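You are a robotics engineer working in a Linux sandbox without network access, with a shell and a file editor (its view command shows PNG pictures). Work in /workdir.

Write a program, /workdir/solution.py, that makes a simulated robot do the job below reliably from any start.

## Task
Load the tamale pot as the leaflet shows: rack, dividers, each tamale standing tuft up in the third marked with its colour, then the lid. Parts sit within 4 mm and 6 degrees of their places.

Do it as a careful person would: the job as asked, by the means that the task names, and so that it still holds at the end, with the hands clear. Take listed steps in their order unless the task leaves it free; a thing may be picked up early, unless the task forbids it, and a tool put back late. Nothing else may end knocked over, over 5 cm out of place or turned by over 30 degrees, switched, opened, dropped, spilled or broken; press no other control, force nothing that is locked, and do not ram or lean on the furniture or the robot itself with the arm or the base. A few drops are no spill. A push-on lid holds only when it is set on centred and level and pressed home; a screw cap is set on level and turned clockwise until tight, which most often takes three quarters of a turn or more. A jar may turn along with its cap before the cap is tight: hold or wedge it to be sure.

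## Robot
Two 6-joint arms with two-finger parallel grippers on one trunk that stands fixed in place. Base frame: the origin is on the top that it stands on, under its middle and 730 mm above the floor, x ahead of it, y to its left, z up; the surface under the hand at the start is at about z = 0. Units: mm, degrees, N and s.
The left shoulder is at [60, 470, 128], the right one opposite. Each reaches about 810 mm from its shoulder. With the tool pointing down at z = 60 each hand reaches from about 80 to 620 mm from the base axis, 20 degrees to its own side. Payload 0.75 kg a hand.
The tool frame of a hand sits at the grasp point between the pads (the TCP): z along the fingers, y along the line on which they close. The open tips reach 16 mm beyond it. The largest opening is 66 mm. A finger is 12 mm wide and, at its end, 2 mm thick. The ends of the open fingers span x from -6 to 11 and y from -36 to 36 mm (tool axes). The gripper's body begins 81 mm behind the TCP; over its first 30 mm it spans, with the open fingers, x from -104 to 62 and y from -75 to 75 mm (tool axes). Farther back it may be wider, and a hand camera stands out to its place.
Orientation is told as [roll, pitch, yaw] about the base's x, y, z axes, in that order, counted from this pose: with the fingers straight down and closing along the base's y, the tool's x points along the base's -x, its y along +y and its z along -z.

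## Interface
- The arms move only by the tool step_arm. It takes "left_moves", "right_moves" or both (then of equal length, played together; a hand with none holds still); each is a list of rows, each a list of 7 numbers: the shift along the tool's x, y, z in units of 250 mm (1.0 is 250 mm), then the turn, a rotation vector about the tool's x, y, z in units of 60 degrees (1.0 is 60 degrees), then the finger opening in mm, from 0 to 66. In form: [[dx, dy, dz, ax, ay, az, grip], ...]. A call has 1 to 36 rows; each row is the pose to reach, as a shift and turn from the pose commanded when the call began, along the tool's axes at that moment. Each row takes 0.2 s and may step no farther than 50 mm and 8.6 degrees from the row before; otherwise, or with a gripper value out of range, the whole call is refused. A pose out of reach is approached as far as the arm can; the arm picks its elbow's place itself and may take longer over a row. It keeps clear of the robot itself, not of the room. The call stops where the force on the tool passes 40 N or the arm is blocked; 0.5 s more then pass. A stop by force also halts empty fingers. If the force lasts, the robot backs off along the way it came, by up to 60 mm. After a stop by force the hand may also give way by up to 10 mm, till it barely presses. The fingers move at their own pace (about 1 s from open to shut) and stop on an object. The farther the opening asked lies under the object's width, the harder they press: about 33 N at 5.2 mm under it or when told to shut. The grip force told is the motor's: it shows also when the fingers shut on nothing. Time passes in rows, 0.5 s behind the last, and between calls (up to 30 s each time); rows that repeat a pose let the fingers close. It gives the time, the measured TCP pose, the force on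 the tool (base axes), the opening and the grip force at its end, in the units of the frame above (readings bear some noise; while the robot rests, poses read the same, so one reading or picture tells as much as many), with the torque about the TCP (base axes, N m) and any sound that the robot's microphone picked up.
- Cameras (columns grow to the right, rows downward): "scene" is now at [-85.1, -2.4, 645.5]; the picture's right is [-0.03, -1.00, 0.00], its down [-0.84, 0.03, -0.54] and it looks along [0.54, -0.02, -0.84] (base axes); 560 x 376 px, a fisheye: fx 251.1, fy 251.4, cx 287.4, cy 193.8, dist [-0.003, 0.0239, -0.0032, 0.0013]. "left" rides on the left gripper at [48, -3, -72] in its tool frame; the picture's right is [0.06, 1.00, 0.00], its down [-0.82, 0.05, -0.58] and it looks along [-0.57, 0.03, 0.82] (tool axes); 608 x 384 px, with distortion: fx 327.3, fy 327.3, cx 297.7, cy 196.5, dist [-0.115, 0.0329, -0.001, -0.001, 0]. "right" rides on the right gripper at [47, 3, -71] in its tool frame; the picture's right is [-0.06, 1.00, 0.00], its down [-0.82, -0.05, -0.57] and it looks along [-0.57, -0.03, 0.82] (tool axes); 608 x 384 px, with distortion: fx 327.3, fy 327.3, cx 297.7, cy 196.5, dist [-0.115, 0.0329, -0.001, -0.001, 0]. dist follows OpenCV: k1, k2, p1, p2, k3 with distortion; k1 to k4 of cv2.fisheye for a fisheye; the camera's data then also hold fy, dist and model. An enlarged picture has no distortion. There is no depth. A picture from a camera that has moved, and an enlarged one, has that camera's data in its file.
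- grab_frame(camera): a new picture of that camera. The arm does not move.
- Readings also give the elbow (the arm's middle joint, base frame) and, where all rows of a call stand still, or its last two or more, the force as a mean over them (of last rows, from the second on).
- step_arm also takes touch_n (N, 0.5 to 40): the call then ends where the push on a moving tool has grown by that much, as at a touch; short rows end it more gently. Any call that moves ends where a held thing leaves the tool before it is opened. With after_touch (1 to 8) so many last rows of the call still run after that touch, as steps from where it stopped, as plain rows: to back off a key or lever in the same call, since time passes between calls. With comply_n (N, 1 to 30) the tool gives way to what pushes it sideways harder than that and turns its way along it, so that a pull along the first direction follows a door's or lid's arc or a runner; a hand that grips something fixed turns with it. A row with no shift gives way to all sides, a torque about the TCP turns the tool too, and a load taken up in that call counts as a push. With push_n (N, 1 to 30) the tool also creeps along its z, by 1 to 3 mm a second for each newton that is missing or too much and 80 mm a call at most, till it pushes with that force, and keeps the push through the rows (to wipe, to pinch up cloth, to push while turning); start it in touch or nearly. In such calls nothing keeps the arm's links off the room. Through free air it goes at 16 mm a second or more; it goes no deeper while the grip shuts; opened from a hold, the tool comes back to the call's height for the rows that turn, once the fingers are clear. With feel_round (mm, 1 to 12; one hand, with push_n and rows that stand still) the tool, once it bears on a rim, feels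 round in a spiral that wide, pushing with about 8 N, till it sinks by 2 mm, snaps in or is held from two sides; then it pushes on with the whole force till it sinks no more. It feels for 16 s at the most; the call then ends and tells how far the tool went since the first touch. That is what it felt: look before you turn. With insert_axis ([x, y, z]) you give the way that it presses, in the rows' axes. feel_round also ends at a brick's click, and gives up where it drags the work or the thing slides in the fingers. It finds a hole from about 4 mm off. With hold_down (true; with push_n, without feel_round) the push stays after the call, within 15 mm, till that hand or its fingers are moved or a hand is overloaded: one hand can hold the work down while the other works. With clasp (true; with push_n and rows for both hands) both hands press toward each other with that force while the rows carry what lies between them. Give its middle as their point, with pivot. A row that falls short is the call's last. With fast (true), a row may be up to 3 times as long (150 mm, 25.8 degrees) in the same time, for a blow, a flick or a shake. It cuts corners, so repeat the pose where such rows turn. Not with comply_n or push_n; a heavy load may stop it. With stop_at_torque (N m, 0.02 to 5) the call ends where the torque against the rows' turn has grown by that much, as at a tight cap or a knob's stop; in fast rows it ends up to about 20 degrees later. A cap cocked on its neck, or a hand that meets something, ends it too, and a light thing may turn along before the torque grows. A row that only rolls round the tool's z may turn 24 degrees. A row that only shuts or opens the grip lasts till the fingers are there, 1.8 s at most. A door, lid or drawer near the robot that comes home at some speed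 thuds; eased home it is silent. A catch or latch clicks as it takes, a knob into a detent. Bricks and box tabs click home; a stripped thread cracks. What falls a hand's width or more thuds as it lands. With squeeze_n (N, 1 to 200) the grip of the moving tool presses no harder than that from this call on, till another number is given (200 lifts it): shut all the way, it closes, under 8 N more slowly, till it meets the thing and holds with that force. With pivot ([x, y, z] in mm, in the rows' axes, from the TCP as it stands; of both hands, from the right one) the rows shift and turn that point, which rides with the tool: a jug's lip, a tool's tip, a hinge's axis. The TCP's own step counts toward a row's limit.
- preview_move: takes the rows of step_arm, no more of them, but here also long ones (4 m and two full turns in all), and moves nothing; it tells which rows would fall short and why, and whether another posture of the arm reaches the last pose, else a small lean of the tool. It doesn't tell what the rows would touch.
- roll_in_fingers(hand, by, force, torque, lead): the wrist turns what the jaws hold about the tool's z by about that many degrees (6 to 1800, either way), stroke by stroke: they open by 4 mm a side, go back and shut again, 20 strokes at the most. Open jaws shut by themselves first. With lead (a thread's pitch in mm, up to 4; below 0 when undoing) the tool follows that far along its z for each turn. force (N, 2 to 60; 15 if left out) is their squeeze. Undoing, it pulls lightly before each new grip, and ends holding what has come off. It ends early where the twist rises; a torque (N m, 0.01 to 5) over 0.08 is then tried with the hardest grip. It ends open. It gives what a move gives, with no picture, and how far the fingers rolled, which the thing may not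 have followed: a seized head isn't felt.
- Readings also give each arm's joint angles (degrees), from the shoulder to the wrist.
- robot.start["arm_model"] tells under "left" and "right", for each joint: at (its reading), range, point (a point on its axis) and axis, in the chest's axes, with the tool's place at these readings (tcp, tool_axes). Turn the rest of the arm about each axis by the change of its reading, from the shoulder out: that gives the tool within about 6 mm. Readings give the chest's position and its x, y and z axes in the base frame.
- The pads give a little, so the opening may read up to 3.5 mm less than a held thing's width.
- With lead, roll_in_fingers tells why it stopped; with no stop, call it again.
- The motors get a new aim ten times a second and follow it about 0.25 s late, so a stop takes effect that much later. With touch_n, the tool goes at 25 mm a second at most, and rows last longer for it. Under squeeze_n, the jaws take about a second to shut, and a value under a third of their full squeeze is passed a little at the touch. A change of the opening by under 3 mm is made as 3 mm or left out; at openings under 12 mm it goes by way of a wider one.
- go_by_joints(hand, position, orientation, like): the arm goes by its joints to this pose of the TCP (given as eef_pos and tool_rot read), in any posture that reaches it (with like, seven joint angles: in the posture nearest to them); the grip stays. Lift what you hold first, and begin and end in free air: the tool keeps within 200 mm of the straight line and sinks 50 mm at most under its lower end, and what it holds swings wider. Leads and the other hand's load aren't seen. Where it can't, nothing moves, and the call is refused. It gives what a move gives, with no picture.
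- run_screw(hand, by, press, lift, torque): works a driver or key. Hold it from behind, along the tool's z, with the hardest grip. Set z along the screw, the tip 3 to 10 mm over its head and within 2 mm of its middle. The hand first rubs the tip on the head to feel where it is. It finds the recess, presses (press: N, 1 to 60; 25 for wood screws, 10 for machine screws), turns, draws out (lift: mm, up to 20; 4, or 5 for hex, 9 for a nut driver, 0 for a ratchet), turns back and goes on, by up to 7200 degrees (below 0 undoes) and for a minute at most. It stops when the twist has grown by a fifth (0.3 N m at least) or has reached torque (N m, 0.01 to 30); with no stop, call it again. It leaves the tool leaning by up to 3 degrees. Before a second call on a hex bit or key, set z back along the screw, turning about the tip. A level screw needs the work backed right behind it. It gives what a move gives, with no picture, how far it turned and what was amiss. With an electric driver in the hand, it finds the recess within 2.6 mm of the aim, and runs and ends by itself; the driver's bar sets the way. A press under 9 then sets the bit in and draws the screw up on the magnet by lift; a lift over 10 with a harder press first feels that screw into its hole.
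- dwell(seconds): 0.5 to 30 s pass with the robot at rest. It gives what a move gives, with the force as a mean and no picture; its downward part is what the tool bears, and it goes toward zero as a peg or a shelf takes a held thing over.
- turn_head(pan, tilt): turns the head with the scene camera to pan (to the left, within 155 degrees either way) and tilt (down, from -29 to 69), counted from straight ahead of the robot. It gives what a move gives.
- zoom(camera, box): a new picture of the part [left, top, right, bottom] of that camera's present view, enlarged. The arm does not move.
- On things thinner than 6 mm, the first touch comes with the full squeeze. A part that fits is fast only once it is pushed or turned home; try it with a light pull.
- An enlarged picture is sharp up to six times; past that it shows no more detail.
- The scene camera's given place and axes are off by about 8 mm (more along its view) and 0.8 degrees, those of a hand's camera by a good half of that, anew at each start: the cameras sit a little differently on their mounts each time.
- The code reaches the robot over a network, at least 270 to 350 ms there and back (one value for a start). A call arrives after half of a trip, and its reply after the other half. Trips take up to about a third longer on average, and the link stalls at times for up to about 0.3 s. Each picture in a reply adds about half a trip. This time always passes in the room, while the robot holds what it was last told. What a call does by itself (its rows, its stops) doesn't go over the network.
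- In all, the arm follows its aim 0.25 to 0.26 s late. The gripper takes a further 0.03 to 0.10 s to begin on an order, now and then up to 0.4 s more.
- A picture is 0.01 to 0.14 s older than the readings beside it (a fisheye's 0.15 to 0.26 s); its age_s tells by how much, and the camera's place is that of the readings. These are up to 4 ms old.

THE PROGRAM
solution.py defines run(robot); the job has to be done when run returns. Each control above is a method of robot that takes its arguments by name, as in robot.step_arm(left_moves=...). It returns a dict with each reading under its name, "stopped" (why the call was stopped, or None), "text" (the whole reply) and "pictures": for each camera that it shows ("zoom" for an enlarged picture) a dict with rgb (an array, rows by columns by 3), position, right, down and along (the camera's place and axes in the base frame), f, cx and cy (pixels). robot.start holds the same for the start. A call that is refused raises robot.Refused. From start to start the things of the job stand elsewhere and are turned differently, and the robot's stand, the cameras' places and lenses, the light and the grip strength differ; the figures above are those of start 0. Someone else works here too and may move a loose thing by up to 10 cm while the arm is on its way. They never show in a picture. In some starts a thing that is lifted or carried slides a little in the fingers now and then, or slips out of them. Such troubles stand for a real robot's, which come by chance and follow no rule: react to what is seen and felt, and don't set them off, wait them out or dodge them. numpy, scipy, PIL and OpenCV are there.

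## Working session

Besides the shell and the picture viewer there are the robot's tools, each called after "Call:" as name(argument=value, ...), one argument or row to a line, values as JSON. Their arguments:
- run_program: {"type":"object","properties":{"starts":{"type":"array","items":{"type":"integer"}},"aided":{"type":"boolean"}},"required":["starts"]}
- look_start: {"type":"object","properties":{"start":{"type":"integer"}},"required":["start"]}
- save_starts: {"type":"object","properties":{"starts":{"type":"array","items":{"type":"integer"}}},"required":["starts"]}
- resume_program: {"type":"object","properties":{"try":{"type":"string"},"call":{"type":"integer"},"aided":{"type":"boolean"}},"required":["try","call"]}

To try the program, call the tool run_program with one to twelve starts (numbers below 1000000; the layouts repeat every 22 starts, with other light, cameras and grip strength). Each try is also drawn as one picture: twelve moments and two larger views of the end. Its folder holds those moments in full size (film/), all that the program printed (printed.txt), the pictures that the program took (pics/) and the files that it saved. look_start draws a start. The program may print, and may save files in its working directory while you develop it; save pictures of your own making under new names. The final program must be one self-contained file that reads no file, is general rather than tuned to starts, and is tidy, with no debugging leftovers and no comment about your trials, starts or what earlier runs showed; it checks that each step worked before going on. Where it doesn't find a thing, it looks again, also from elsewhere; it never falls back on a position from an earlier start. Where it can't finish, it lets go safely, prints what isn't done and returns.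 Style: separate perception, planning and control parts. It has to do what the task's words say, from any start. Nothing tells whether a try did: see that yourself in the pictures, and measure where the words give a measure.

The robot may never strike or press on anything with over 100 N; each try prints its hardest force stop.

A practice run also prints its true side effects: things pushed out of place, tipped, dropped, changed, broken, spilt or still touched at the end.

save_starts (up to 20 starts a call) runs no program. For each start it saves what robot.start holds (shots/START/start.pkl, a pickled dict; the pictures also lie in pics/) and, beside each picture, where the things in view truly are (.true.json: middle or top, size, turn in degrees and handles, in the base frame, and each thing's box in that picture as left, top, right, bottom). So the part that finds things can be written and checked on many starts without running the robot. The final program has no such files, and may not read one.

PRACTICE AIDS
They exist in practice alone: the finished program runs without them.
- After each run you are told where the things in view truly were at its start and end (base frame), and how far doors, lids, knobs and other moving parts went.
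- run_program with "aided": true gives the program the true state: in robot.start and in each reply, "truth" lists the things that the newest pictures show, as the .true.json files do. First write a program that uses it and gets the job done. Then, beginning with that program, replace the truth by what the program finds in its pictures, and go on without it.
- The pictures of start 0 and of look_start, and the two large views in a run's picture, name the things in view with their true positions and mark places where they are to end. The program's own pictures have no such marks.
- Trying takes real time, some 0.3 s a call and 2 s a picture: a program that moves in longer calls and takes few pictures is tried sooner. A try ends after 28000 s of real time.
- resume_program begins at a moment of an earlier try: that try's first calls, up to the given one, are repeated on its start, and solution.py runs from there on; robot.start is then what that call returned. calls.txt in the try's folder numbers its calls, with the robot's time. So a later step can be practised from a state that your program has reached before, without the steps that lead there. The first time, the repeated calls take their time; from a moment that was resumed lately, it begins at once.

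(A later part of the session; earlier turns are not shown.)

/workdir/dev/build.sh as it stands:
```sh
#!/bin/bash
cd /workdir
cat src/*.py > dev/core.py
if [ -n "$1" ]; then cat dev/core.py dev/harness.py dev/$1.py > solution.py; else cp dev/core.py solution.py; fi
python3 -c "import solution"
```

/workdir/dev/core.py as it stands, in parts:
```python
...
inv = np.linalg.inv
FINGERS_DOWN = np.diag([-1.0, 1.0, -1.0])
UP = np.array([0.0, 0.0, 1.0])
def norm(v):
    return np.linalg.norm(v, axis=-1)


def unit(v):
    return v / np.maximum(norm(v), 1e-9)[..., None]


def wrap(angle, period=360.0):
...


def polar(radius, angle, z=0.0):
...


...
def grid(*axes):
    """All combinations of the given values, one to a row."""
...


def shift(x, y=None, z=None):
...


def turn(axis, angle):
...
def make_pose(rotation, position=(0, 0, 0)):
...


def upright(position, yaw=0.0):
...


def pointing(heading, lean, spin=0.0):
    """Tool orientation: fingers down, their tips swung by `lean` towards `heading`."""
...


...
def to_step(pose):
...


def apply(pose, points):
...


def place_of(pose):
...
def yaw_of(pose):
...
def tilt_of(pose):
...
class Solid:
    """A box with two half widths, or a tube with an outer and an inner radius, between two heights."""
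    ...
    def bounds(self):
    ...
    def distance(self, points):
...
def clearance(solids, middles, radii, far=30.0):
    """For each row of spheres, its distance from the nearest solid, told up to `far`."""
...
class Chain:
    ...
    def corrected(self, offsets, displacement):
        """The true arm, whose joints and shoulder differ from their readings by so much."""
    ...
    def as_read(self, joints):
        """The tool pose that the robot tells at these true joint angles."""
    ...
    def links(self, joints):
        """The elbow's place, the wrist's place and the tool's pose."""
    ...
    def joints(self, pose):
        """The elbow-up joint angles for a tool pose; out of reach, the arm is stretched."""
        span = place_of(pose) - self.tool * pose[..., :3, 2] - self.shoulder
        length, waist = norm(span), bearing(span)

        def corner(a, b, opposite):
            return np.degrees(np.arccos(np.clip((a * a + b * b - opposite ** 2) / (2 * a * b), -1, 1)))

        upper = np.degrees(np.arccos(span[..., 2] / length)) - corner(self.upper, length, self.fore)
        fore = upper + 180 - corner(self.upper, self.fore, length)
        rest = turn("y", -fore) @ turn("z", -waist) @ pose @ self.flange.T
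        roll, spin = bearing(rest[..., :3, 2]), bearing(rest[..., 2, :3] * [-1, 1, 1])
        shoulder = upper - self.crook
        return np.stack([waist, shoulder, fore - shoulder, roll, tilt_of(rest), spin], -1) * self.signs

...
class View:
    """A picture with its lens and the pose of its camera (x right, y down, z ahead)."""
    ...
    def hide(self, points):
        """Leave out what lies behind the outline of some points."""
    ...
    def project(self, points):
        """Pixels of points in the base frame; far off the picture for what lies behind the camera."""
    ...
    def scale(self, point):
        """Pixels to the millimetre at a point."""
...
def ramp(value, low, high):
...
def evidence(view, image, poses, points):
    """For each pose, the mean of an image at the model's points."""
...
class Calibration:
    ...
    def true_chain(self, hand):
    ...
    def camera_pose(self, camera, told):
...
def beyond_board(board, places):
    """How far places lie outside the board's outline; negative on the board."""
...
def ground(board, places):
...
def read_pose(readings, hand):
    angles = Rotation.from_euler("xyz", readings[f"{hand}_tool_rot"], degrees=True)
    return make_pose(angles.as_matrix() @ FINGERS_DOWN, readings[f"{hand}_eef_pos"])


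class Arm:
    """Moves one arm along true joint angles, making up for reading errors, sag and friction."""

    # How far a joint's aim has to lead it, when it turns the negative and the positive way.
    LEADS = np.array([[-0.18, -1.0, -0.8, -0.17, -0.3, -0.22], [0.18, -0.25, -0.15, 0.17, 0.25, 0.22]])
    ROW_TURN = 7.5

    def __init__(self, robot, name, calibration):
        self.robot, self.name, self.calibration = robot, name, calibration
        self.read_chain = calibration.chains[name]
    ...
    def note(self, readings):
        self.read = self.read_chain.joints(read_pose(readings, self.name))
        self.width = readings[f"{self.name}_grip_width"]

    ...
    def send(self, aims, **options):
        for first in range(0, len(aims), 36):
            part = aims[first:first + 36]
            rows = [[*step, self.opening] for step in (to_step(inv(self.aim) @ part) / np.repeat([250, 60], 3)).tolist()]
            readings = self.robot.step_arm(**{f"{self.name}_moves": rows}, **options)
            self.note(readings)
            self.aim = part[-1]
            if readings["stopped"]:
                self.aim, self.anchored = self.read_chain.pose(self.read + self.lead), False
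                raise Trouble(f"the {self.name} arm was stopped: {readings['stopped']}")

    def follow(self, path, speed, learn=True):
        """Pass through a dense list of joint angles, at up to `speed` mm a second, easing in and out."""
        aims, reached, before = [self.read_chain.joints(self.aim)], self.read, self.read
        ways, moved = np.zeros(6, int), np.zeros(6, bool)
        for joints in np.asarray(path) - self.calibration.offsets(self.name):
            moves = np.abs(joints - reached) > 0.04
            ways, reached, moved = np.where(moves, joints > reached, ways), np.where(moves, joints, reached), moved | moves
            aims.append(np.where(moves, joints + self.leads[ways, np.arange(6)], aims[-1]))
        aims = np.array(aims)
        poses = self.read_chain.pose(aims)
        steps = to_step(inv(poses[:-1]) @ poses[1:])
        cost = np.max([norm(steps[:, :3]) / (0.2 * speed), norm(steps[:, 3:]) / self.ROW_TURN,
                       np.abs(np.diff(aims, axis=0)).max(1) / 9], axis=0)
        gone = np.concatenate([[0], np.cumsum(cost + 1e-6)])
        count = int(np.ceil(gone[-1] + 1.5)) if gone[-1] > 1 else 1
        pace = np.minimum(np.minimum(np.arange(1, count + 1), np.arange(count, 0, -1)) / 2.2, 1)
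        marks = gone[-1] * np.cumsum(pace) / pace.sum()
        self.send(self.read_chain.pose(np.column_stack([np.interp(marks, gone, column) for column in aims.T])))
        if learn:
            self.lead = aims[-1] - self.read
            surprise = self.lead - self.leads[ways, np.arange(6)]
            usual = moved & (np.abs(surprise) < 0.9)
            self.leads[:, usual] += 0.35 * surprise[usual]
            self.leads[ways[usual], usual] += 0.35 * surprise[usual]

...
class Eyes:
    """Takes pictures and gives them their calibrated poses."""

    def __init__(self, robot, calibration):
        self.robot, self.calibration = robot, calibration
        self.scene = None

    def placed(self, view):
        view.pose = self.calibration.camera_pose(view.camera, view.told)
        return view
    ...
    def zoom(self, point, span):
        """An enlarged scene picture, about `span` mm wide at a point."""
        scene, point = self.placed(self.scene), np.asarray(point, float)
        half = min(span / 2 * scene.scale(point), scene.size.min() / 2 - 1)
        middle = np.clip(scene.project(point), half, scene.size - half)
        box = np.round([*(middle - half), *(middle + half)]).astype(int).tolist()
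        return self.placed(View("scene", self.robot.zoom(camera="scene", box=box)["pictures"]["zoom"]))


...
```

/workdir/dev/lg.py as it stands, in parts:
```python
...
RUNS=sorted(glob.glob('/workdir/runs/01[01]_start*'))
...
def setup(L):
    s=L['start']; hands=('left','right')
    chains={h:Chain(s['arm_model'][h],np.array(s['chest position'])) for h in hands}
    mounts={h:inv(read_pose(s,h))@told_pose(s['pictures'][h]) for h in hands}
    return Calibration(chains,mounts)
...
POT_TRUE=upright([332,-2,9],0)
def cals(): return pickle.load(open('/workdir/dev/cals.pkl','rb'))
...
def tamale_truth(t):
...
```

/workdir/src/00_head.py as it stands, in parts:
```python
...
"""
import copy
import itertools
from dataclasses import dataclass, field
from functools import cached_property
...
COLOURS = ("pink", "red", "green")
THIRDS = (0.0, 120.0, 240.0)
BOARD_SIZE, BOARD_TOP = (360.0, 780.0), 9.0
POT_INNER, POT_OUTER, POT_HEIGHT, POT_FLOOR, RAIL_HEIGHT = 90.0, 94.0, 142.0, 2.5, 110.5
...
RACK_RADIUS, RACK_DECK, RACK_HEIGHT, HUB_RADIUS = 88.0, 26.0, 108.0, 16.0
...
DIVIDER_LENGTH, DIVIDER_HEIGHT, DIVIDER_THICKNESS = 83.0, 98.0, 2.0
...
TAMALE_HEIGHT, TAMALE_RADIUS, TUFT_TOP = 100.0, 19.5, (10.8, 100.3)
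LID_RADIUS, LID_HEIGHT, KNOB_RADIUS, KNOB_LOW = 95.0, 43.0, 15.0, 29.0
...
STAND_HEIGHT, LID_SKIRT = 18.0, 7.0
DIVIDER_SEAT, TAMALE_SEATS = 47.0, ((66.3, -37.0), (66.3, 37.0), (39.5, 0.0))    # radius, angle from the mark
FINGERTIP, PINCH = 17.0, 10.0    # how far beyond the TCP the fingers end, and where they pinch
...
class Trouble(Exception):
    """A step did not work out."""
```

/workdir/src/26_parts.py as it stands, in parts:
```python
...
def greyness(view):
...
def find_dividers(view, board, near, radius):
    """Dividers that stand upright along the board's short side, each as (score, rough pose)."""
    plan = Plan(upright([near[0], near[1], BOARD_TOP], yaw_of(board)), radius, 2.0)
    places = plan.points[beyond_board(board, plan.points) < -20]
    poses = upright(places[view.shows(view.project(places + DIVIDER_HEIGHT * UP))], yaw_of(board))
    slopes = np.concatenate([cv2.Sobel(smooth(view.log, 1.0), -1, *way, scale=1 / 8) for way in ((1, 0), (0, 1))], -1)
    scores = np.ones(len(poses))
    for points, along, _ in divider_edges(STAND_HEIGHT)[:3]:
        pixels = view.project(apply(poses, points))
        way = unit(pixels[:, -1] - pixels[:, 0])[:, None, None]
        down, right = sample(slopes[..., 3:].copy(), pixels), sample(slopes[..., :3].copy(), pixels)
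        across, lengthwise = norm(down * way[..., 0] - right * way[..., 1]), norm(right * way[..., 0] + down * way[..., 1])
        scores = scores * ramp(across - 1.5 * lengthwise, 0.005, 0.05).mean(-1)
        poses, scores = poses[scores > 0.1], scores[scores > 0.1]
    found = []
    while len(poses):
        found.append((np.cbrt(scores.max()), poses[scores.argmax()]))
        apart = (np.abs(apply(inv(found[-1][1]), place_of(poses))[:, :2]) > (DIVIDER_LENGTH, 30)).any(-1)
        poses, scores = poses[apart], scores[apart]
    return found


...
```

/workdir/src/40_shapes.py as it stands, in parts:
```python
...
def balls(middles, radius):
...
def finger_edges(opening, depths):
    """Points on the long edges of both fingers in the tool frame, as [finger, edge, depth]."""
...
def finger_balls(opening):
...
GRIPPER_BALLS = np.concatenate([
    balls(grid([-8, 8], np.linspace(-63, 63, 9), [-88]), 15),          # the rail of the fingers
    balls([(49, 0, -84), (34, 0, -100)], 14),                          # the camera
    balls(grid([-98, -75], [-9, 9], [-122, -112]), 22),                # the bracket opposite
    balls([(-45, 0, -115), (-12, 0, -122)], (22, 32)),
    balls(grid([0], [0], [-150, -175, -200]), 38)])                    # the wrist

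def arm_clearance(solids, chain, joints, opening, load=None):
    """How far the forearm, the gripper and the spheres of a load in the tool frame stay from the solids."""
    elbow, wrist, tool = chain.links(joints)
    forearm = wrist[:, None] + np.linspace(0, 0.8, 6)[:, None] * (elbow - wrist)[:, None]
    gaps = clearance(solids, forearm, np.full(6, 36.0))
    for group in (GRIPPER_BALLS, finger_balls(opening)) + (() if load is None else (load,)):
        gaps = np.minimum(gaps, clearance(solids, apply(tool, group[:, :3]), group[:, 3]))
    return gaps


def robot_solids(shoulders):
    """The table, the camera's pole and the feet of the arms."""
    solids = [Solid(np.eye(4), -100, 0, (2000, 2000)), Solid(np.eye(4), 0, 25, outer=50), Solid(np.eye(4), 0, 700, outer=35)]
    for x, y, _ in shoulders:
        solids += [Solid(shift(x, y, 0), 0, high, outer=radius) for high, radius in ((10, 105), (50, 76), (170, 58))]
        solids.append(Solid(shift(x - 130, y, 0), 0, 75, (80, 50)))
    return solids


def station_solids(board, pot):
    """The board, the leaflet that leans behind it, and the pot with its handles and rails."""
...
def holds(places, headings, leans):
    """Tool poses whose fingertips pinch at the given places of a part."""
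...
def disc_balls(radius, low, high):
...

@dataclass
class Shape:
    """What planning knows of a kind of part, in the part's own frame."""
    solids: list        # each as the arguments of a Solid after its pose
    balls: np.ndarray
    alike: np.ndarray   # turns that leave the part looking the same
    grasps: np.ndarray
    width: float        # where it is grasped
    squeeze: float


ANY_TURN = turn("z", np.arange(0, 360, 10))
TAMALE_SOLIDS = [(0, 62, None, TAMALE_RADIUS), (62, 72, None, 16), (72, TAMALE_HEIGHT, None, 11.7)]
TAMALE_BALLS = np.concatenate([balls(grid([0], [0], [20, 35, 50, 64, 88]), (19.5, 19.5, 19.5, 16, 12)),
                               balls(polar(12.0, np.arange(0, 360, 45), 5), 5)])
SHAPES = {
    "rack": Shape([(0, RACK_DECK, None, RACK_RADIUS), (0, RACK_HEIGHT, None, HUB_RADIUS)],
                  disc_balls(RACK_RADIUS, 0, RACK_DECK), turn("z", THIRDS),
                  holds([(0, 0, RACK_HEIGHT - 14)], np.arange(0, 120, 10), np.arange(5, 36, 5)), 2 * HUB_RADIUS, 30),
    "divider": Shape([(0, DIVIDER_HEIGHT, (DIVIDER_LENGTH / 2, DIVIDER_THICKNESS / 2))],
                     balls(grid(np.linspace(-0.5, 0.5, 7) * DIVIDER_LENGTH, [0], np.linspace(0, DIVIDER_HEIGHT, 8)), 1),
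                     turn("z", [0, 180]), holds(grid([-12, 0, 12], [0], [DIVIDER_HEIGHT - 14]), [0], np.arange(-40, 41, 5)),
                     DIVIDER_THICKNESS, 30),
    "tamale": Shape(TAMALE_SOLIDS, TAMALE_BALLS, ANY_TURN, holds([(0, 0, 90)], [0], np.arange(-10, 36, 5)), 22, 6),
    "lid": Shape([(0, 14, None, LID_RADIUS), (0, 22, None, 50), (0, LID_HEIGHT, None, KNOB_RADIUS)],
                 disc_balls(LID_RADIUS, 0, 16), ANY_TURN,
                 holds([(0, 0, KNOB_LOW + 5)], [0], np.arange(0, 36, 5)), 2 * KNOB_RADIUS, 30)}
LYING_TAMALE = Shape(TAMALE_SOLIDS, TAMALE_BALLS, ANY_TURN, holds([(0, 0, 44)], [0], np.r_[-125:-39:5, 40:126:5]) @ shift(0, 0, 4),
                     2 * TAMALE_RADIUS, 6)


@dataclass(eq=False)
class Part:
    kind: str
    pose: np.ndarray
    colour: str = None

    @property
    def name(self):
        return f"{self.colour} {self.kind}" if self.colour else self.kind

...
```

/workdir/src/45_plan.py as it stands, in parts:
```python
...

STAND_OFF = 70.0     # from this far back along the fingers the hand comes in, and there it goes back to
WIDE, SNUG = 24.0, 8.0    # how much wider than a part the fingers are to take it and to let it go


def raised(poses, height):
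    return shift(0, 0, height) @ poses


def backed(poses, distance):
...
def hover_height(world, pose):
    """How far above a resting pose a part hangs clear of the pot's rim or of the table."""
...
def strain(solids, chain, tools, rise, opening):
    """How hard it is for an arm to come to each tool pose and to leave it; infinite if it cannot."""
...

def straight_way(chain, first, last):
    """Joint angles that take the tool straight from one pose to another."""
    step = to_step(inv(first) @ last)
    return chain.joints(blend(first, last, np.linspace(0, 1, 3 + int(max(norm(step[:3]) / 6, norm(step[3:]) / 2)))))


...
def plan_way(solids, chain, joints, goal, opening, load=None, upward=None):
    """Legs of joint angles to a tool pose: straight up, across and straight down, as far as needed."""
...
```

```bash
cd /workdir && export OMP_NUM_THREADS=1 && python3 - <<'E'
def sub(f,a,b,n=1):
    s=open(f).read(); assert a in s,(f,a); open(f,'w').write(s.replace(a,b,n))
sub('src/26_parts.py','''    found = []
    while len(poses):
        found.append((np.cbrt(scores.max()), poses[scores.argmax()]))''','''    face = grid(np.linspace(-34, 34, 8), [0], np.linspace(30, 90, 7))
    scores, found = np.cbrt(scores) * (0.6 + 0.4 * ramp(evidence(view, greyness(view), poses, face), 0.03, 0.2)), []
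    while len(poses):
        found.append((scores.max(), poses[scores.argmax()]))''')
s=open('src/40_shapes.py').read()
a=s.index('def arm_clearance'); b=s.index('def robot_solids')
s=s[:a]+'''def keep_out(chain):
    """The room round an arm's foot into which the robot does not let the hand go."""
    return Solid(shift(chain.read_shoulder * [1, 1, 0]), 0, 86, outer=113)


def arm_clearance(solids, chain, joints, opening, load=None):
    """How far the forearm, the gripper and the spheres of a load in the tool frame stay from the solids."""
    elbow, wrist, tool = chain.links(joints)
    forearm = wrist[:, None] + np.linspace(0, 0.8, 6)[:, None] * (elbow - wrist)[:, None]
    gaps = clearance(solids, forearm, np.full(6, 36.0))
    near_foot = norm(place_of(tool) - chain.shoulder) < 300
    checks = [(solids, tool, slice(None), group) for group in (GRIPPER_BALLS, finger_balls(opening), load) if group is not None]
    if near_foot.any():
        checks += [([keep_out(chain)], chain.as_read(joints[near_foot]), near_foot, group) for *_, group in checks[:2]]
    for others, poses, rows, group in checks:
        gaps[rows] = np.minimum(gaps[rows], clearance(others, apply(poses, group[:, :3]), group[:, 3]))
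    return gaps


'''+s[b:]
a=s.index('@dataclass\nclass Shape'); 
s=s[:a]+'''@dataclass
class Shape:
    """What planning knows of a kind of part, in the part's own frame."""
    solids: list        # each as the arguments of a Solid after its pose
    balls: np.ndarray
    alike: np.ndarray   # turns that leave the part looking the same
    grasps: np.ndarray
    width: float        # where it is grasped
    squeeze: float
    slope: float = 0.12    # how much more than needed the line between the fingers may slope


ANY_TURN = turn("z", np.arange(0, 360, 10))
TAMALE_SOLIDS = [(0, 62, None, TAMALE_RADIUS), (62, 72, None, 16), (72, TAMALE_HEIGHT, None, 11.7)]
TAMALE_BALLS = np.concatenate([balls(grid([0], [0], [20, 35, 50, 64, 88]), (19.5, 19.5, 19.5, 16, 12)),
                               balls(polar(12.0, np.arange(0, 360, 45), 5), 5)])
SHAPES = {
    "rack": Shape([(0, RACK_DECK - 2, None, RACK_RADIUS), (0, RACK_HEIGHT, None, HUB_RADIUS)],
                  disc_balls(RACK_RADIUS, 0, RACK_DECK), turn("z", THIRDS),
                  holds([(0, 0, RACK_HEIGHT - 14)], np.arange(0, 120, 10), np.arange(5, 36, 5)), 2 * HUB_RADIUS, 30),
    "divider": Shape([(0, DIVIDER_HEIGHT, (DIVIDER_LENGTH / 2, DIVIDER_THICKNESS / 2))],
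                     balls(grid(np.linspace(-0.5, 0.5, 7) * DIVIDER_LENGTH, [0], np.linspace(0, DIVIDER_HEIGHT, 8)), 1),
                     turn("z", [0, 180]), holds(grid([-12, 0, 12], [0], [DIVIDER_HEIGHT - 14]), [0], np.arange(-40, 41, 5)),
                     DIVIDER_THICKNESS, 30),
    "tamale": Shape(TAMALE_SOLIDS, TAMALE_BALLS, ANY_TURN, holds([(0, 0, 90)], [0], np.arange(-10, 36, 5)), 21, 6),
    "lid": Shape([(0, 14, None, LID_RADIUS), (0, 22, None, 50), (0, LID_HEIGHT, None, KNOB_RADIUS)],
                 disc_balls(LID_RADIUS, 0, 16), ANY_TURN,
                 holds([(0, 0, KNOB_LOW + 5)], [0], np.arange(0, 36, 5)), 2 * KNOB_RADIUS, 30)}
# A lying tamale is lifted by its body, or pulled along by its tuft.
BY_THE_BODY = replace(SHAPES["tamale"], width=2 * TAMALE_RADIUS, slope=0.4,
                      grasps=holds([(0, 0, 44)], [0], np.r_[-125:-39:5, 40:126:5]) @ shift(0, 0, 3))
BY_THE_TUFT = replace(SHAPES["tamale"], slope=0.6, grasps=holds([(0, 0, 90)], [0], np.r_[-130:-49:10, 50:131:10]))


@dataclass(eq=False)
class Part:
    kind: str
    pose: np.ndarray
    colour: str = None

    @property
    def name(self):
        return f"{self.colour} {self.kind}" if self.colour else self.kind

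    @property
    def lies(self):
        return self.kind == "tamale" and tilt_of(self.pose) > 45

    @property
    def shape(self):
        return BY_THE_BODY if self.lies else SHAPES[self.kind]

    @property
    def solids(self):
        return [Solid(self.pose, *size) for size in self.shape.solids]


@dataclass(eq=False)
class Seat:
    """A place in the pot's frame, what belongs there, and the part that is there."""
    kind: str
    pose: np.ndarray
    colour: str = None
    after: tuple = ()    # the seats to be filled before this one
    part: Part = None
    visits: int = 0

    name = Part.name


def leaflet_seats(thirds):
    """The places of the leaflet's steps. In each third the tamale next to the hub comes last."""
    deck = POT_FLOOR + RACK_DECK
    seats = [Seat("rack", shift(0, 0, POT_FLOOR))]
    seats += [Seat("divider", upright(polar(DIVIDER_SEAT, third, deck), third), after=tuple(seats)) for third in THIRDS]
    frame = tuple(seats)
    for colour in COLOURS:
        *outer, inner = (shift(polar(radius, thirds[colour] + angle, deck)) for radius, angle in TAMALE_SEATS)
        seats += [Seat("tamale", pose, colour, frame) for pose in outer]
        seats.append(Seat("tamale", inner, colour, frame + tuple(seats[-2:])))
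    return seats + [Seat("lid", shift(0, 0, POT_HEIGHT - LID_SKIRT), after=tuple(seats))]


def off_seat(part, place):
    """How many millimetres and degrees a part is off its place."""
    error = inv(place) @ part.pose
    middle = part.shape.solids[-1][1] / 2 * UP
    period = 360 / len(part.shape.alike)
    return norm(apply(error, middle) - middle), max(tilt_of(error), abs(wrap(yaw_of(error), period)) * (period > 10))


@dataclass
class World:
    """All that is known of the work place."""
    fixed: list
    pot: np.ndarray = None
    thirds: dict = None
    board: np.ndarray = None
    stands: list = field(default_factory=list)
    loose: list = field(default_factory=list)
    seats: list = field(default_factory=list)
    failed: list = field(default_factory=list)    # tool poses at which a grasp came to nothing

    @property
    def parts(self):
        return self.loose + [seat.part for seat in self.seats if seat.part]

    @property
    def open_seats(self):
        return [seat for seat in self.seats if not seat.part and all(other.part for other in seat.after)]

    def solids(self, without=None):
        station = [] if self.board is None else station_solids(self.board, self.pot)
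        return (self.fixed + station + [Solid(stand, 0, STAND_HEIGHT, (37, 12)) for stand in self.stands]
                + [solid for part in self.parts if part is not without for solid in part.solids])

    def in_pot(self, pose):
        return norm(place_of(inv(self.pot) @ pose)[..., :2]) < POT_OUTER

    def missing(self, name):
        """How many parts of a name are neither in their seats nor known to be elsewhere."""
        return sum(seat.name == name for seat in self.seats) - sum(part.name == name for part in self.parts)

    def move_pot(self, pose):
        for part in self.parts:
            if self.in_pot(part.pose):
                part.pose = pose @ inv(self.pot) @ part.pose
        self.pot = pose
'''
open('src/40_shapes.py','w').write(s)
sub('src/00_head.py','import dataclass, field','import dataclass, field, replace')

s=open('src/45_plan.py').read()
a=s.index('STAND_OFF ='); b=s.index('def raised')
s=s[:a]+'''STAND_OFF = 70.0     # from this far back along the fingers the hand comes in, and there it goes back to
WIDE, NARROW, SNUG = 24.0, 14.0, 9.0    # how much wider than a part the fingers open, by the room there is
EASY, FAIR = 6.5, 10.0    # a transfer that costs less ends the search for one of its kind, or of any kind


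'''+s[b:]
a=s.index('@dataclass\nclass Transfer'); b=s.index('def straight_way')
s=s[:a]+'''def easiest(solids, world, chain, poses, grasps, opening, slope):
    """For each grasp, the least strain with the part in any of the poses, and which pose that is."""
    tools = poses[:, None] @ grasps
    slopes = np.abs(tools[..., 2, 1])
    level = slopes < slopes.min() + slope
    rise = np.broadcast_to(hover_height(world, poses)[:, None], level.shape)
    costs = np.full(level.shape, np.inf)
    costs[level] = strain(solids, chain, tools[level], rise[level], opening) + 4 * (slopes[level] - slopes.min())
    for failed in world.failed:
        costs += 20 * (norm((tools - failed)[..., :3, 2:] * [80, 1]).max(-1) < 15)
    return costs.min(0), costs.argmin(0)


@dataclass
class Transfer:
    """One arm takes a part at `source` with a grasp and sets it down at `target`."""
    cost: float
    hand: str
    part: Part
    shape: Shape
    opening: float
    grasp: np.ndarray
    source: np.ndarray
    target: np.ndarray
    seat: Seat = None


def plan_transfer(world, chains, part, shape, targets, spare):
    """The easiest way to bring a part to one of the target poses, or None."""
    sources, targets = part.pose @ shape.alike, (targets[:, None] @ shape.alike).reshape(-1, 4, 4)
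    opening, best = shape.width + (SNUG if world.in_pot(part.pose) else spare), None
    for hand, chain in chains.items() if len(targets) else ():
        taking, source = easiest(world.solids(), world, chain, sources, shape.grasps, opening, shape.slope)
        able = np.isfinite(taking)
        if able.any():
            grasps = shape.grasps[able]
            leaving, target = easiest(world.solids(part), world, chain, targets, grasps, shape.width + SNUG, 0.12)
            costs = taking[able] + leaving + 2 * (spare < WIDE)
            k = costs.argmin()
            if costs[k] < (best.cost if best else np.inf):
                best = Transfer(costs[k], hand, part, shape, opening, grasps[k], sources[source[able][k]], targets[target[k]])
    return best


def roomiest(world, chains, part, places, most):
    """Of places for the middle of a part, a few that have room round them and are easy to reach."""
    solids = [solid for solid in world.solids(part) if solid.bounds[1][2] > BOARD_TOP + 1] + list(map(keep_out, chains.values()))
    room = np.min([solid.distance(places * [1, 1, 0] + 25 * UP) for solid in solids], 0)
    reach = np.min([np.abs(norm(places - chain.shoulder) - 330) for chain in chains.values()], 0)
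    merit = np.minimum(room, 110) - 0.1 * reach - 0.05 * norm(places - place_of(part.pose))
    merit[(room < 50) | world.in_pot(shift(places))] = -np.inf
    chosen = []
    while len(chosen) < most and np.isfinite(merit.max(initial=-np.inf)):
        chosen.append(places[merit.argmax()])
        merit[norm(places - chosen[-1]) < 70] = -np.inf
    return np.reshape(chosen, (-1, 3))


def free_spots(world, chains, part):
    """Level places on the board or the table where a tamale can be set down."""
    places = grid(np.arange(130, 480, 20), np.arange(-480, 481, 20), [0])
    places = places[np.abs(beyond_board(world.board, places)) > 35]
    places[:, 2] = ground(world.board, places)
    return shift(roomiest(world, chains, part, places, 5))


def pull_targets(world, chains, part):
    """Poses with more room to which a lying tamale can be pulled in a straight line."""
    middle, spheres = apply(part.pose, TAMALE_HEIGHT / 2 * UP), part.shape.balls
    steps = polar(*grid([60, 100], np.arange(0, 360, 20)).T)
    swept = apply(shift(np.linspace(0, 1, 12)[:, None, None] * steps + 6 * UP) @ part.pose, spheres[:, :3])
    gaps = clearance(world.solids(part), swept.reshape(-1, len(spheres), 3), spheres[:, 3]).reshape(12, -1)
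    ends = (middle + steps)[gaps.min(0) > min(gaps[0, 0], 3) - 1]
    ends = ends[(np.abs(ends[:, 1]) < 520) & (ends[:, 0] > 0) & (ground(world.board, ends) == ground(world.board, middle))]
    return shift(roomiest(world, chains, part, ends, 3) - middle) @ part.pose


def loadings(world, chains, parts, spare):
    """Transfers that bring one of the parts straight into its seat."""
    for part, seat in itertools.product(parts, world.open_seats):
        if part.name == seat.name and not part.lies:
            plan = plan_transfer(world, chains, part, part.shape, (world.pot @ seat.pose)[None], spare)
            if plan:
                yield replace(plan, seat=seat)


def detours(world, chains, parts, spare):
    """Transfers that stand a tamale up, lay it down handier, or pull it into the open."""
    laid = turn("z", np.arange(90, 271, 30)) @ shift(-TAMALE_HEIGHT / 2, 0, TAMALE_RADIUS) @ turn("y", 90)
    for part in parts:
        spots = free_spots(world, chains, part)
        kinds = [(part.shape, spots, 0)]
        if part.lies:
            kinds.append((BY_THE_BODY, (spots[:3, None] @ laid).reshape(-1, 4, 4), 3))
            kinds += [(BY_THE_TUFT, pull_targets(world, chains, part), 2)] * (not world.in_pot(part.pose))
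        for shape, targets, extra in kinds:
            plan = plan_transfer(world, chains, part, shape, targets, spare)
            if plan:
                yield replace(plan, cost=plan.cost + extra)


def cheapest(plans, enough):
    best = None
    for plan in plans:
        if best is None or plan.cost < best.cost:
            best = plan
        if best.cost < enough:
            break
    return best


def next_transfer(world, chains):
    """What to move next, or None. What has gone astray in the pot comes first."""
    kinds = {seat.kind for seat in world.open_seats}
    parts = [part for part in world.loose if world.in_pot(part.pose)] or [part for part in world.loose if part.kind in kinds]
    parts.sort(key=lambda part: (part.lies, -norm(place_of(part.pose) - place_of(world.pot)) * (part.kind == "divider")))
    tamales = [part for part in parts if part.kind == "tamale"]
    searches = (cheapest(search(world, chains, some, spare), enough)
                for search, some, enough in ((loadings, parts, EASY), (detours, tamales, FAIR)) for spare in (WIDE, NARROW))
    return cheapest(filter(None, searches), FAIR)


'''+s[b:]
open('src/45_plan.py','w').write(s)
E
cat > src/60_ctrl.py <<'E'
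# ======================================================================================
# Control
# ======================================================================================

FAST, SLOW = 220.0, 70.0    # mm a second


def read_pose(readings, hand):
    angles = Rotation.from_euler("xyz", readings[f"{hand}_tool_rot"], degrees=True)
    return make_pose(angles.as_matrix() @ FINGERS_DOWN, readings[f"{hand}_eef_pos"])


class Arm:
    """Moves one arm along true joint angles, making up for reading errors, sag and friction."""

    # How far each joint's aim has to lead it. The rows: always, for each 300 mm that the elbow
    # stands out from the shoulder, and for each 300 mm that the tool stands out from the wrist.
    SAG = np.array([[0, -0.57, -0.44, 0, -0.03, 0], [0, -0.8, 0, 0, 0, 0], [0, 0, -0.29, 0, -0.22, 0]])
    FRICTION = np.array([[0.17, 0.51, 0.42, 0.19, 0.24, 0.18], [0, 0.48, 0, 0, 0, 0], [0, 0, 0, 0, 0, 0]])

    def __init__(self, robot, name, calibration):
        self.robot, self.name, self.calibration = robot, name, calibration
        self.read_chain = calibration.chains[name]
        self.bias = np.zeros(6)
        self.note(robot.start)
        self.lose_aim()
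        self.opening = self.width
        self.part, self.grasp = None, np.eye(4)

    def note(self, readings):
        self.read = self.read_chain.joints(read_pose(readings, self.name))
        self.width, self.force = readings[f"{self.name}_grip_width"], np.array(readings[f"{self.name}_wrist_force"])

    @property
    def chain(self):
        return self.calibration.true_chain(self.name)

    @property
    def joints(self):
        return self.read + self.chain.offsets

    @property
    def pose(self):
        return self.chain.pose(self.joints)

    @property
    def held_pose(self):
        return self.pose @ inv(self.grasp)

    def leads(self, joints, ways):
        """How far the aim has to lead the joints when they turn these ways (-1, 0 or 1)."""
        elbow, wrist, tool = self.read_chain.links(joints)
        out = unit((wrist - self.read_chain.shoulder) * [1, 1, 0]) / 300
        spans = (elbow - self.read_chain.shoulder, place_of(tool) - wrist)
        levers = np.stack([np.ones(out.shape[:-1]), *((span * out).sum(-1) for span in spans)], -1)
        return levers @ self.SAG + ways * (levers @ self.FRICTION) + self.bias

    def lose_aim(self):
        """Rows count from the robot's own aim. Where that is not known, reckon it from the readings."""
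        self.aim, self.anchored = self.read_chain.pose(self.read + self.leads(self.read, 0)), False

    def anchor(self):
        """Give the robot an aim outright, at the place where the arm is. The tool has to be free."""
        self.lose_aim()
        angles = Rotation.from_matrix(self.aim[:3, :3] @ FINGERS_DOWN).as_euler("xyz", degrees=True)
        with contextlib.suppress(self.robot.Refused):
            self.note(self.robot.go_by_joints(hand=self.name, position=place_of(self.aim).tolist(), orientation=angles.tolist(),
                                              like=np.insert(self.read, 2, 0.0).tolist()))
            self.anchored = True

    def send(self, aims, **options):
        for first in range(0, len(aims), 36):
            some = aims[first:first + 36]
            rows = [[*step, self.opening] for step in (to_step(inv(self.aim) @ some) / np.repeat([250, 60], 3)).tolist()]
            try:
                readings = self.robot.step_arm(**{f"{self.name}_moves": rows}, **options)
            except self.robot.Refused as refusal:
                raise Trouble(f"the {self.name} arm refused a move: {refusal}") from refusal
            self.note(readings)
            self.aim = some[-1]
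            if readings["stopped"] or "out of reach" in readings["text"]:
                self.lose_aim()
                raise Trouble(f"the {self.name} arm did not get through: {readings['stopped'] or 'out of reach'}")

    def follow(self, path, speed, free=True):
        """Pass through a dense list of joint angles, at up to `speed` mm a second, easing in and out.

        A move that is `free` of any touch shows how far the leads are off.
        """
        goals, ways = [self.read], [np.zeros(6)]
        for joints in path - self.chain.offsets:
            moves = np.abs(joints - goals[-1]) > 0.06
            ways.append(np.where(moves, np.sign(joints - goals[-1]), ways[-1]))
            goals.append(np.where(moves, joints, goals[-1]))
        aims = goals + self.leads(np.array(goals), np.array(ways))
        aims[0] = self.read_chain.joints(self.aim)
        poses = self.read_chain.pose(aims)
        steps = to_step(inv(poses[:-1]) @ poses[1:])
        rows = np.max([norm(steps[:, :3]) / (0.2 * speed), norm(steps[:, 3:]) / 7.5, np.abs(np.diff(aims, axis=0)).max(1) / 9], 0)
        gone = np.concatenate([[0], np.cumsum(rows + 1e-6)])
        count = int(np.ceil(gone[-1] + 1.5)) if gone[-1] > 1 else 1
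        pace = np.minimum(np.minimum(np.arange(1, count + 1), np.arange(count, 0, -1)) / 2.2, 1)
        marks = gone[-1] * np.cumsum(pace) / pace.sum()
        self.send(self.read_chain.pose(np.column_stack([np.interp(marks, gone, column) for column in aims.T])))
        if free:
            self.bias += 0.2 * np.clip(goals[-1] - self.read, -0.5, 0.5) * np.abs(ways[-1])

    def straight(self, goal, speed, free=True):
        self.follow(straight_way(self.chain, self.pose, goal)[1:], speed, free)

    def settle(self, goal, within):
        """Bring what the hand holds, or else the tool, to a pose. A degree counts as a millimetre."""
        for _ in range(4):
            if norm(to_step(inv(goal) @ self.held_pose) * [1, 1, 0.4, 1, 1, 1]) < within:
                break
            self.straight(goal @ self.grasp, SLOW)

    def grip(self, opening, **options):
        self.opening = float(np.clip(opening, 0, 66))
        self.send(np.array([self.aim] * 2), **options)


class Eyes:
    """Takes pictures and gives them their calibrated poses."""

    def __init__(self, robot, calibration):
        self.robot, self.calibration = robot, calibration
        self.scene = None

    def placed(self, view):
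        view.pose = self.calibration.camera_pose(view.camera, view.told)
        return view

    def grab(self, camera):
        return self.placed(View(camera, self.robot.grab_frame(camera=camera)["pictures"][camera]))

    def overview(self, pan, tilt):
        self.robot.turn_head(pan=pan, tilt=tilt)
        self.scene = self.grab("scene")
        return self.scene

    def from_hand(self, arm):
        view = self.grab(arm.name)
        for finger in finger_edges(arm.width, np.linspace(FINGERTIP, -55, 13)):
            view.hide(apply(arm.pose, finger.reshape(-1, 3)))
        return view

    def zoom(self, point, span):
        """An enlarged scene picture, about `span` mm wide at a point."""
        scene, point = self.placed(self.scene), np.asarray(point, float)
        half = min(span / 2 * scene.scale(point), scene.size.min() / 2 - 1)
        middle = np.clip(scene.project(point), half, scene.size - half)
        box = np.round([*(middle - half), *(middle + half)]).astype(int).tolist()
        return self.placed(View("scene", self.robot.zoom(camera="scene", box=box)["pictures"]["zoom"]))


E
sed -i 's/^import copy/import contextlib\nimport copy/' src/00_head.py
cat > dev/p1.py <<'E'
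from lg import *
import json
class Old(Chain): pass
C=cals(); cal=C[RUNS[1]]
chains={}
for h,c in cal.chains.items(): c.read_shoulder=c.shoulder; c.offsets=np.zeros(6); chains[h]=c
def truth_of(n):
    T=[]
    for f in glob.glob(f'/workdir/shots/{n}/pics/*.true.json'):
        d=json.load(open(f)); d=d if isinstance(d,list) else d.get('things',d)
        for t in d:
            if not any(u['name']==t['name'] and norm(np.array(u['centre'])-t['centre'])<10 for u in T): T.append(t)
    return T
def world_of(T):
    w=World(robot_solids([c.shoulder for c in chains.values()]),POT_TRUE,dict(pink=180,red=60,green=-60),upright([337,-2,0]))
    w.seats=leaflet_seats(w.thirds)
    for t in T:
        c=np.array(t['centre'],float)
        if 'rack' in t['name']: w.loose.append(Part('rack',upright(c-[0,0,54],t['yaw']+90)))
        elif 'lid' in t['name']: w.loose.append(Part('lid',upright(c-[0,0,21.5])))
        elif 'divider' in t['name']: w.loose.append(Part('divider',upright(c-[0,0,49]))); w.stands.append(w.loose[-1].pose)
        elif t['name'].endswith('tamale'): w.loose.append(Part('tamale',tamale_truth(t),t['name'].split()[0]))
    for c in COLOURS:
        if w.missing(c+' tamale'): w.loose.append(Part('tamale',shift(470,0,9),c))
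    return w
PARK={h:shift(300,sg*560,340)@pointing(sg*20,10) for h,sg in (('left',1),('right',-1))}
def sim(n,verbose=True,noisy=False):
    rng=np.random.default_rng(n); CH={h:c.corrected(rng.normal(0,1,6)*[.7,.5,.5,2.5,2,2.5],rng.normal(0,1,3)*[3,3,1]) if noisy else c for h,c in chains.items()}
    w=world_of(truth_of(n%22)); rng.shuffle(w.loose); q={h:CH[h].joints(PARK[h]) for h in CH}; t00=time.time(); worst=0; moves=0
    while w.open_seats and moves<30:
        t0=time.time(); pl=next_transfer(w,CH); moves+=1
        if not pl: print(n,'NO PLAN',[(p.name,place_of(p.pose)) for p in w.loose]); break
        p=pl.part; ch=CH[pl.hand]; t1=time.time()
        a=pl.source@pl.grasp; b=pl.target@pl.grasp; sh=pl.shape; pull=sh is BY_THE_TUFT
        w1=plan_way(w.solids(),ch,q[pl.hand],backed(a,STAND_OFF),pl.opening)
        load=balls(apply(inv(pl.grasp),sh.balls[:,:3]),sh.balls[:,3])
        w2=[] if pull else plan_way(w.solids(p),ch,ch.joints(raised(a,35)),raised(b,hover_height(w,pl.target)),sh.width,load,pl.grasp[2,:3])
        ga=arm_clearance(w.solids(),ch,ch.joints(a)[None],pl.opening)[0]; gb=arm_clearance(w.solids(p),ch,ch.joints(b)[None],sh.width+SNUG)[0]
        def ws(x): return 'NOWAY' if x is None else '/'.join(str(len(l)) for l in x)
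        worst=max(worst,pl.cost)
        if verbose or w1 is None or w2 is None or pl.cost>10 or pull or (not pl.seat and (tilt_of(pl.target)>45 or not p.lies)): print(n,'%-12s %-5s %s cost %.1f lean %3.0f roll %.0f op %d'%(p.name,pl.hand,'PULL' if pull else 'seat' if pl.seat else 'lay' if tilt_of(pl.target)>45 else 'stand',pl.cost,180-tilt_of(pl.grasp),np.degrees(np.arcsin(abs(a[2,1]))),pl.opening),np.round(place_of(pl.source)),'%.1f'%ga,'->',np.round(place_of(pl.target)),'%.1f'%gb,ws(w1),ws(w2),'%.1f %.1f'%(t1-t0,time.time()-t1))
        p.pose=pl.target; q[pl.hand]=ch.joints(backed(b,STAND_OFF))
        if pl.seat: w.loose.remove(p); pl.seat.part=p
    print(n,'done %d moves %.0fs worst %.1f'%(moves,time.time()-t00,worst),flush=True)
if __name__=='__main__':
    for n in sys.argv[2:]: sim(int(n),sys.argv[1]=='v',int(n)>=22)
E
dev/build.sh none; cd dev; python3 p1.py v 0
```

```text
0 rack         left  seat cost 3.3 lean  20 roll 0 op 56 [200. 234.   7.] 12.2 -> [332.  -2.  12.] 15.3 41 63/7 0.1 0.1
0 divider      right seat cost 4.3 lean  35 roll 0 op 26 [ 447. -310.    9.] 12.0 -> [379.  -2.  38.] 16.9 27 55 0.1 0.1
0 divider      right seat cost 4.3 lean  35 roll 0 op 26 [ 447. -240.    9.] 12.0 -> [308.  39.  38.] 16.9 33 72 0.0 0.1
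0 divider      right seat cost 3.2 lean   5 roll 0 op 26 [ 447. -170.    9.] 12.0 -> [308. -43.  38.] 16.5 59 29 0.0 0.1
0 red tamale   left  seat cost 5.9 lean  35 roll 0 op 45 [ 122. -119.    0.] 10.8 -> [393.  24.  38.] 2.8 24 33/13 0.2 0.1
0 pink tamale  right seat cost 6.0 lean  35 roll 0 op 45 [  61. -251.    0.] 10.8 -> [279.  38.  38.] 2.8 39 43/7 0.2 0.1
0 green tamale right seat cost 6.0 lean  30 roll 0 op 45 [ 309. -312.    9.] 10.9 -> [393. -28.  38.] 2.8 28 12/39/7 1.1 0.1
0 pink tamale  right seat cost 7.6 lean   0 roll 0 op 45 [ 263. -248.    9.] 11.3 -> [279. -42.  38.] 0.6 39 43 0.8 0.1
0 pink tamale  right seat cost 4.1 lean  15 roll 0 op 45 [ 342. -242.    9.] 11.2 -> [292.  -2.  38.] 7.7 26 40 0.3 0.1
0 red tamale   right seat cost 8.7 lean  30 roll 0 op 45 [477. -85.   9.] 10.9 -> [324.  64.  38.] -0.2 25 12/24 0.2 0.1
0 red tamale   right seat cost 5.5 lean  25 roll 0 op 45 [ 474. -378.    9.] 11.0 -> [352.  32.  38.] 3.5 23 41 0.2 0.1
0 green tamale right stand cost 4.3 lean  45 roll 0 op 63 [ 312. -416.   19.] 8.4 -> [ 410. -480.    0.] 30.0 52 80 1.6 0.1
0 green tamale right seat cost 7.6 lean   0 roll 0 op 45 [ 410. -480.    0.] 11.3 -> [324. -68.  38.] 0.6 64 40 0.2 0.1
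0 green tamale right PULL cost 11.5 lean  50 roll 20 op 35 [ 126. -336.   20.] 2.7 -> [  80. -297.   20.] 11.4 55/7  0.8 0.1
0 green tamale right stand cost 4.3 lean  45 roll 0 op 63 [  80. -297.   20.] 8.2 -> [ 270. -240.    9.] 30.0 6 76 1.3 0.1
0 green tamale right seat cost 4.1 lean  15 roll 0 op 45 [ 270. -240.    9.] 11.2 -> [352. -36.  38.] 7.7 13/54 44 0.2 0.1
0 lid          left  seat cost 4.4 lean  15 roll 0 op 54 [485. 336.  10.] 3.6 -> [332.  -2. 144.] 30.0 37 43 0.1 0.1
0 done 17 moves 9s worst 11.5
```

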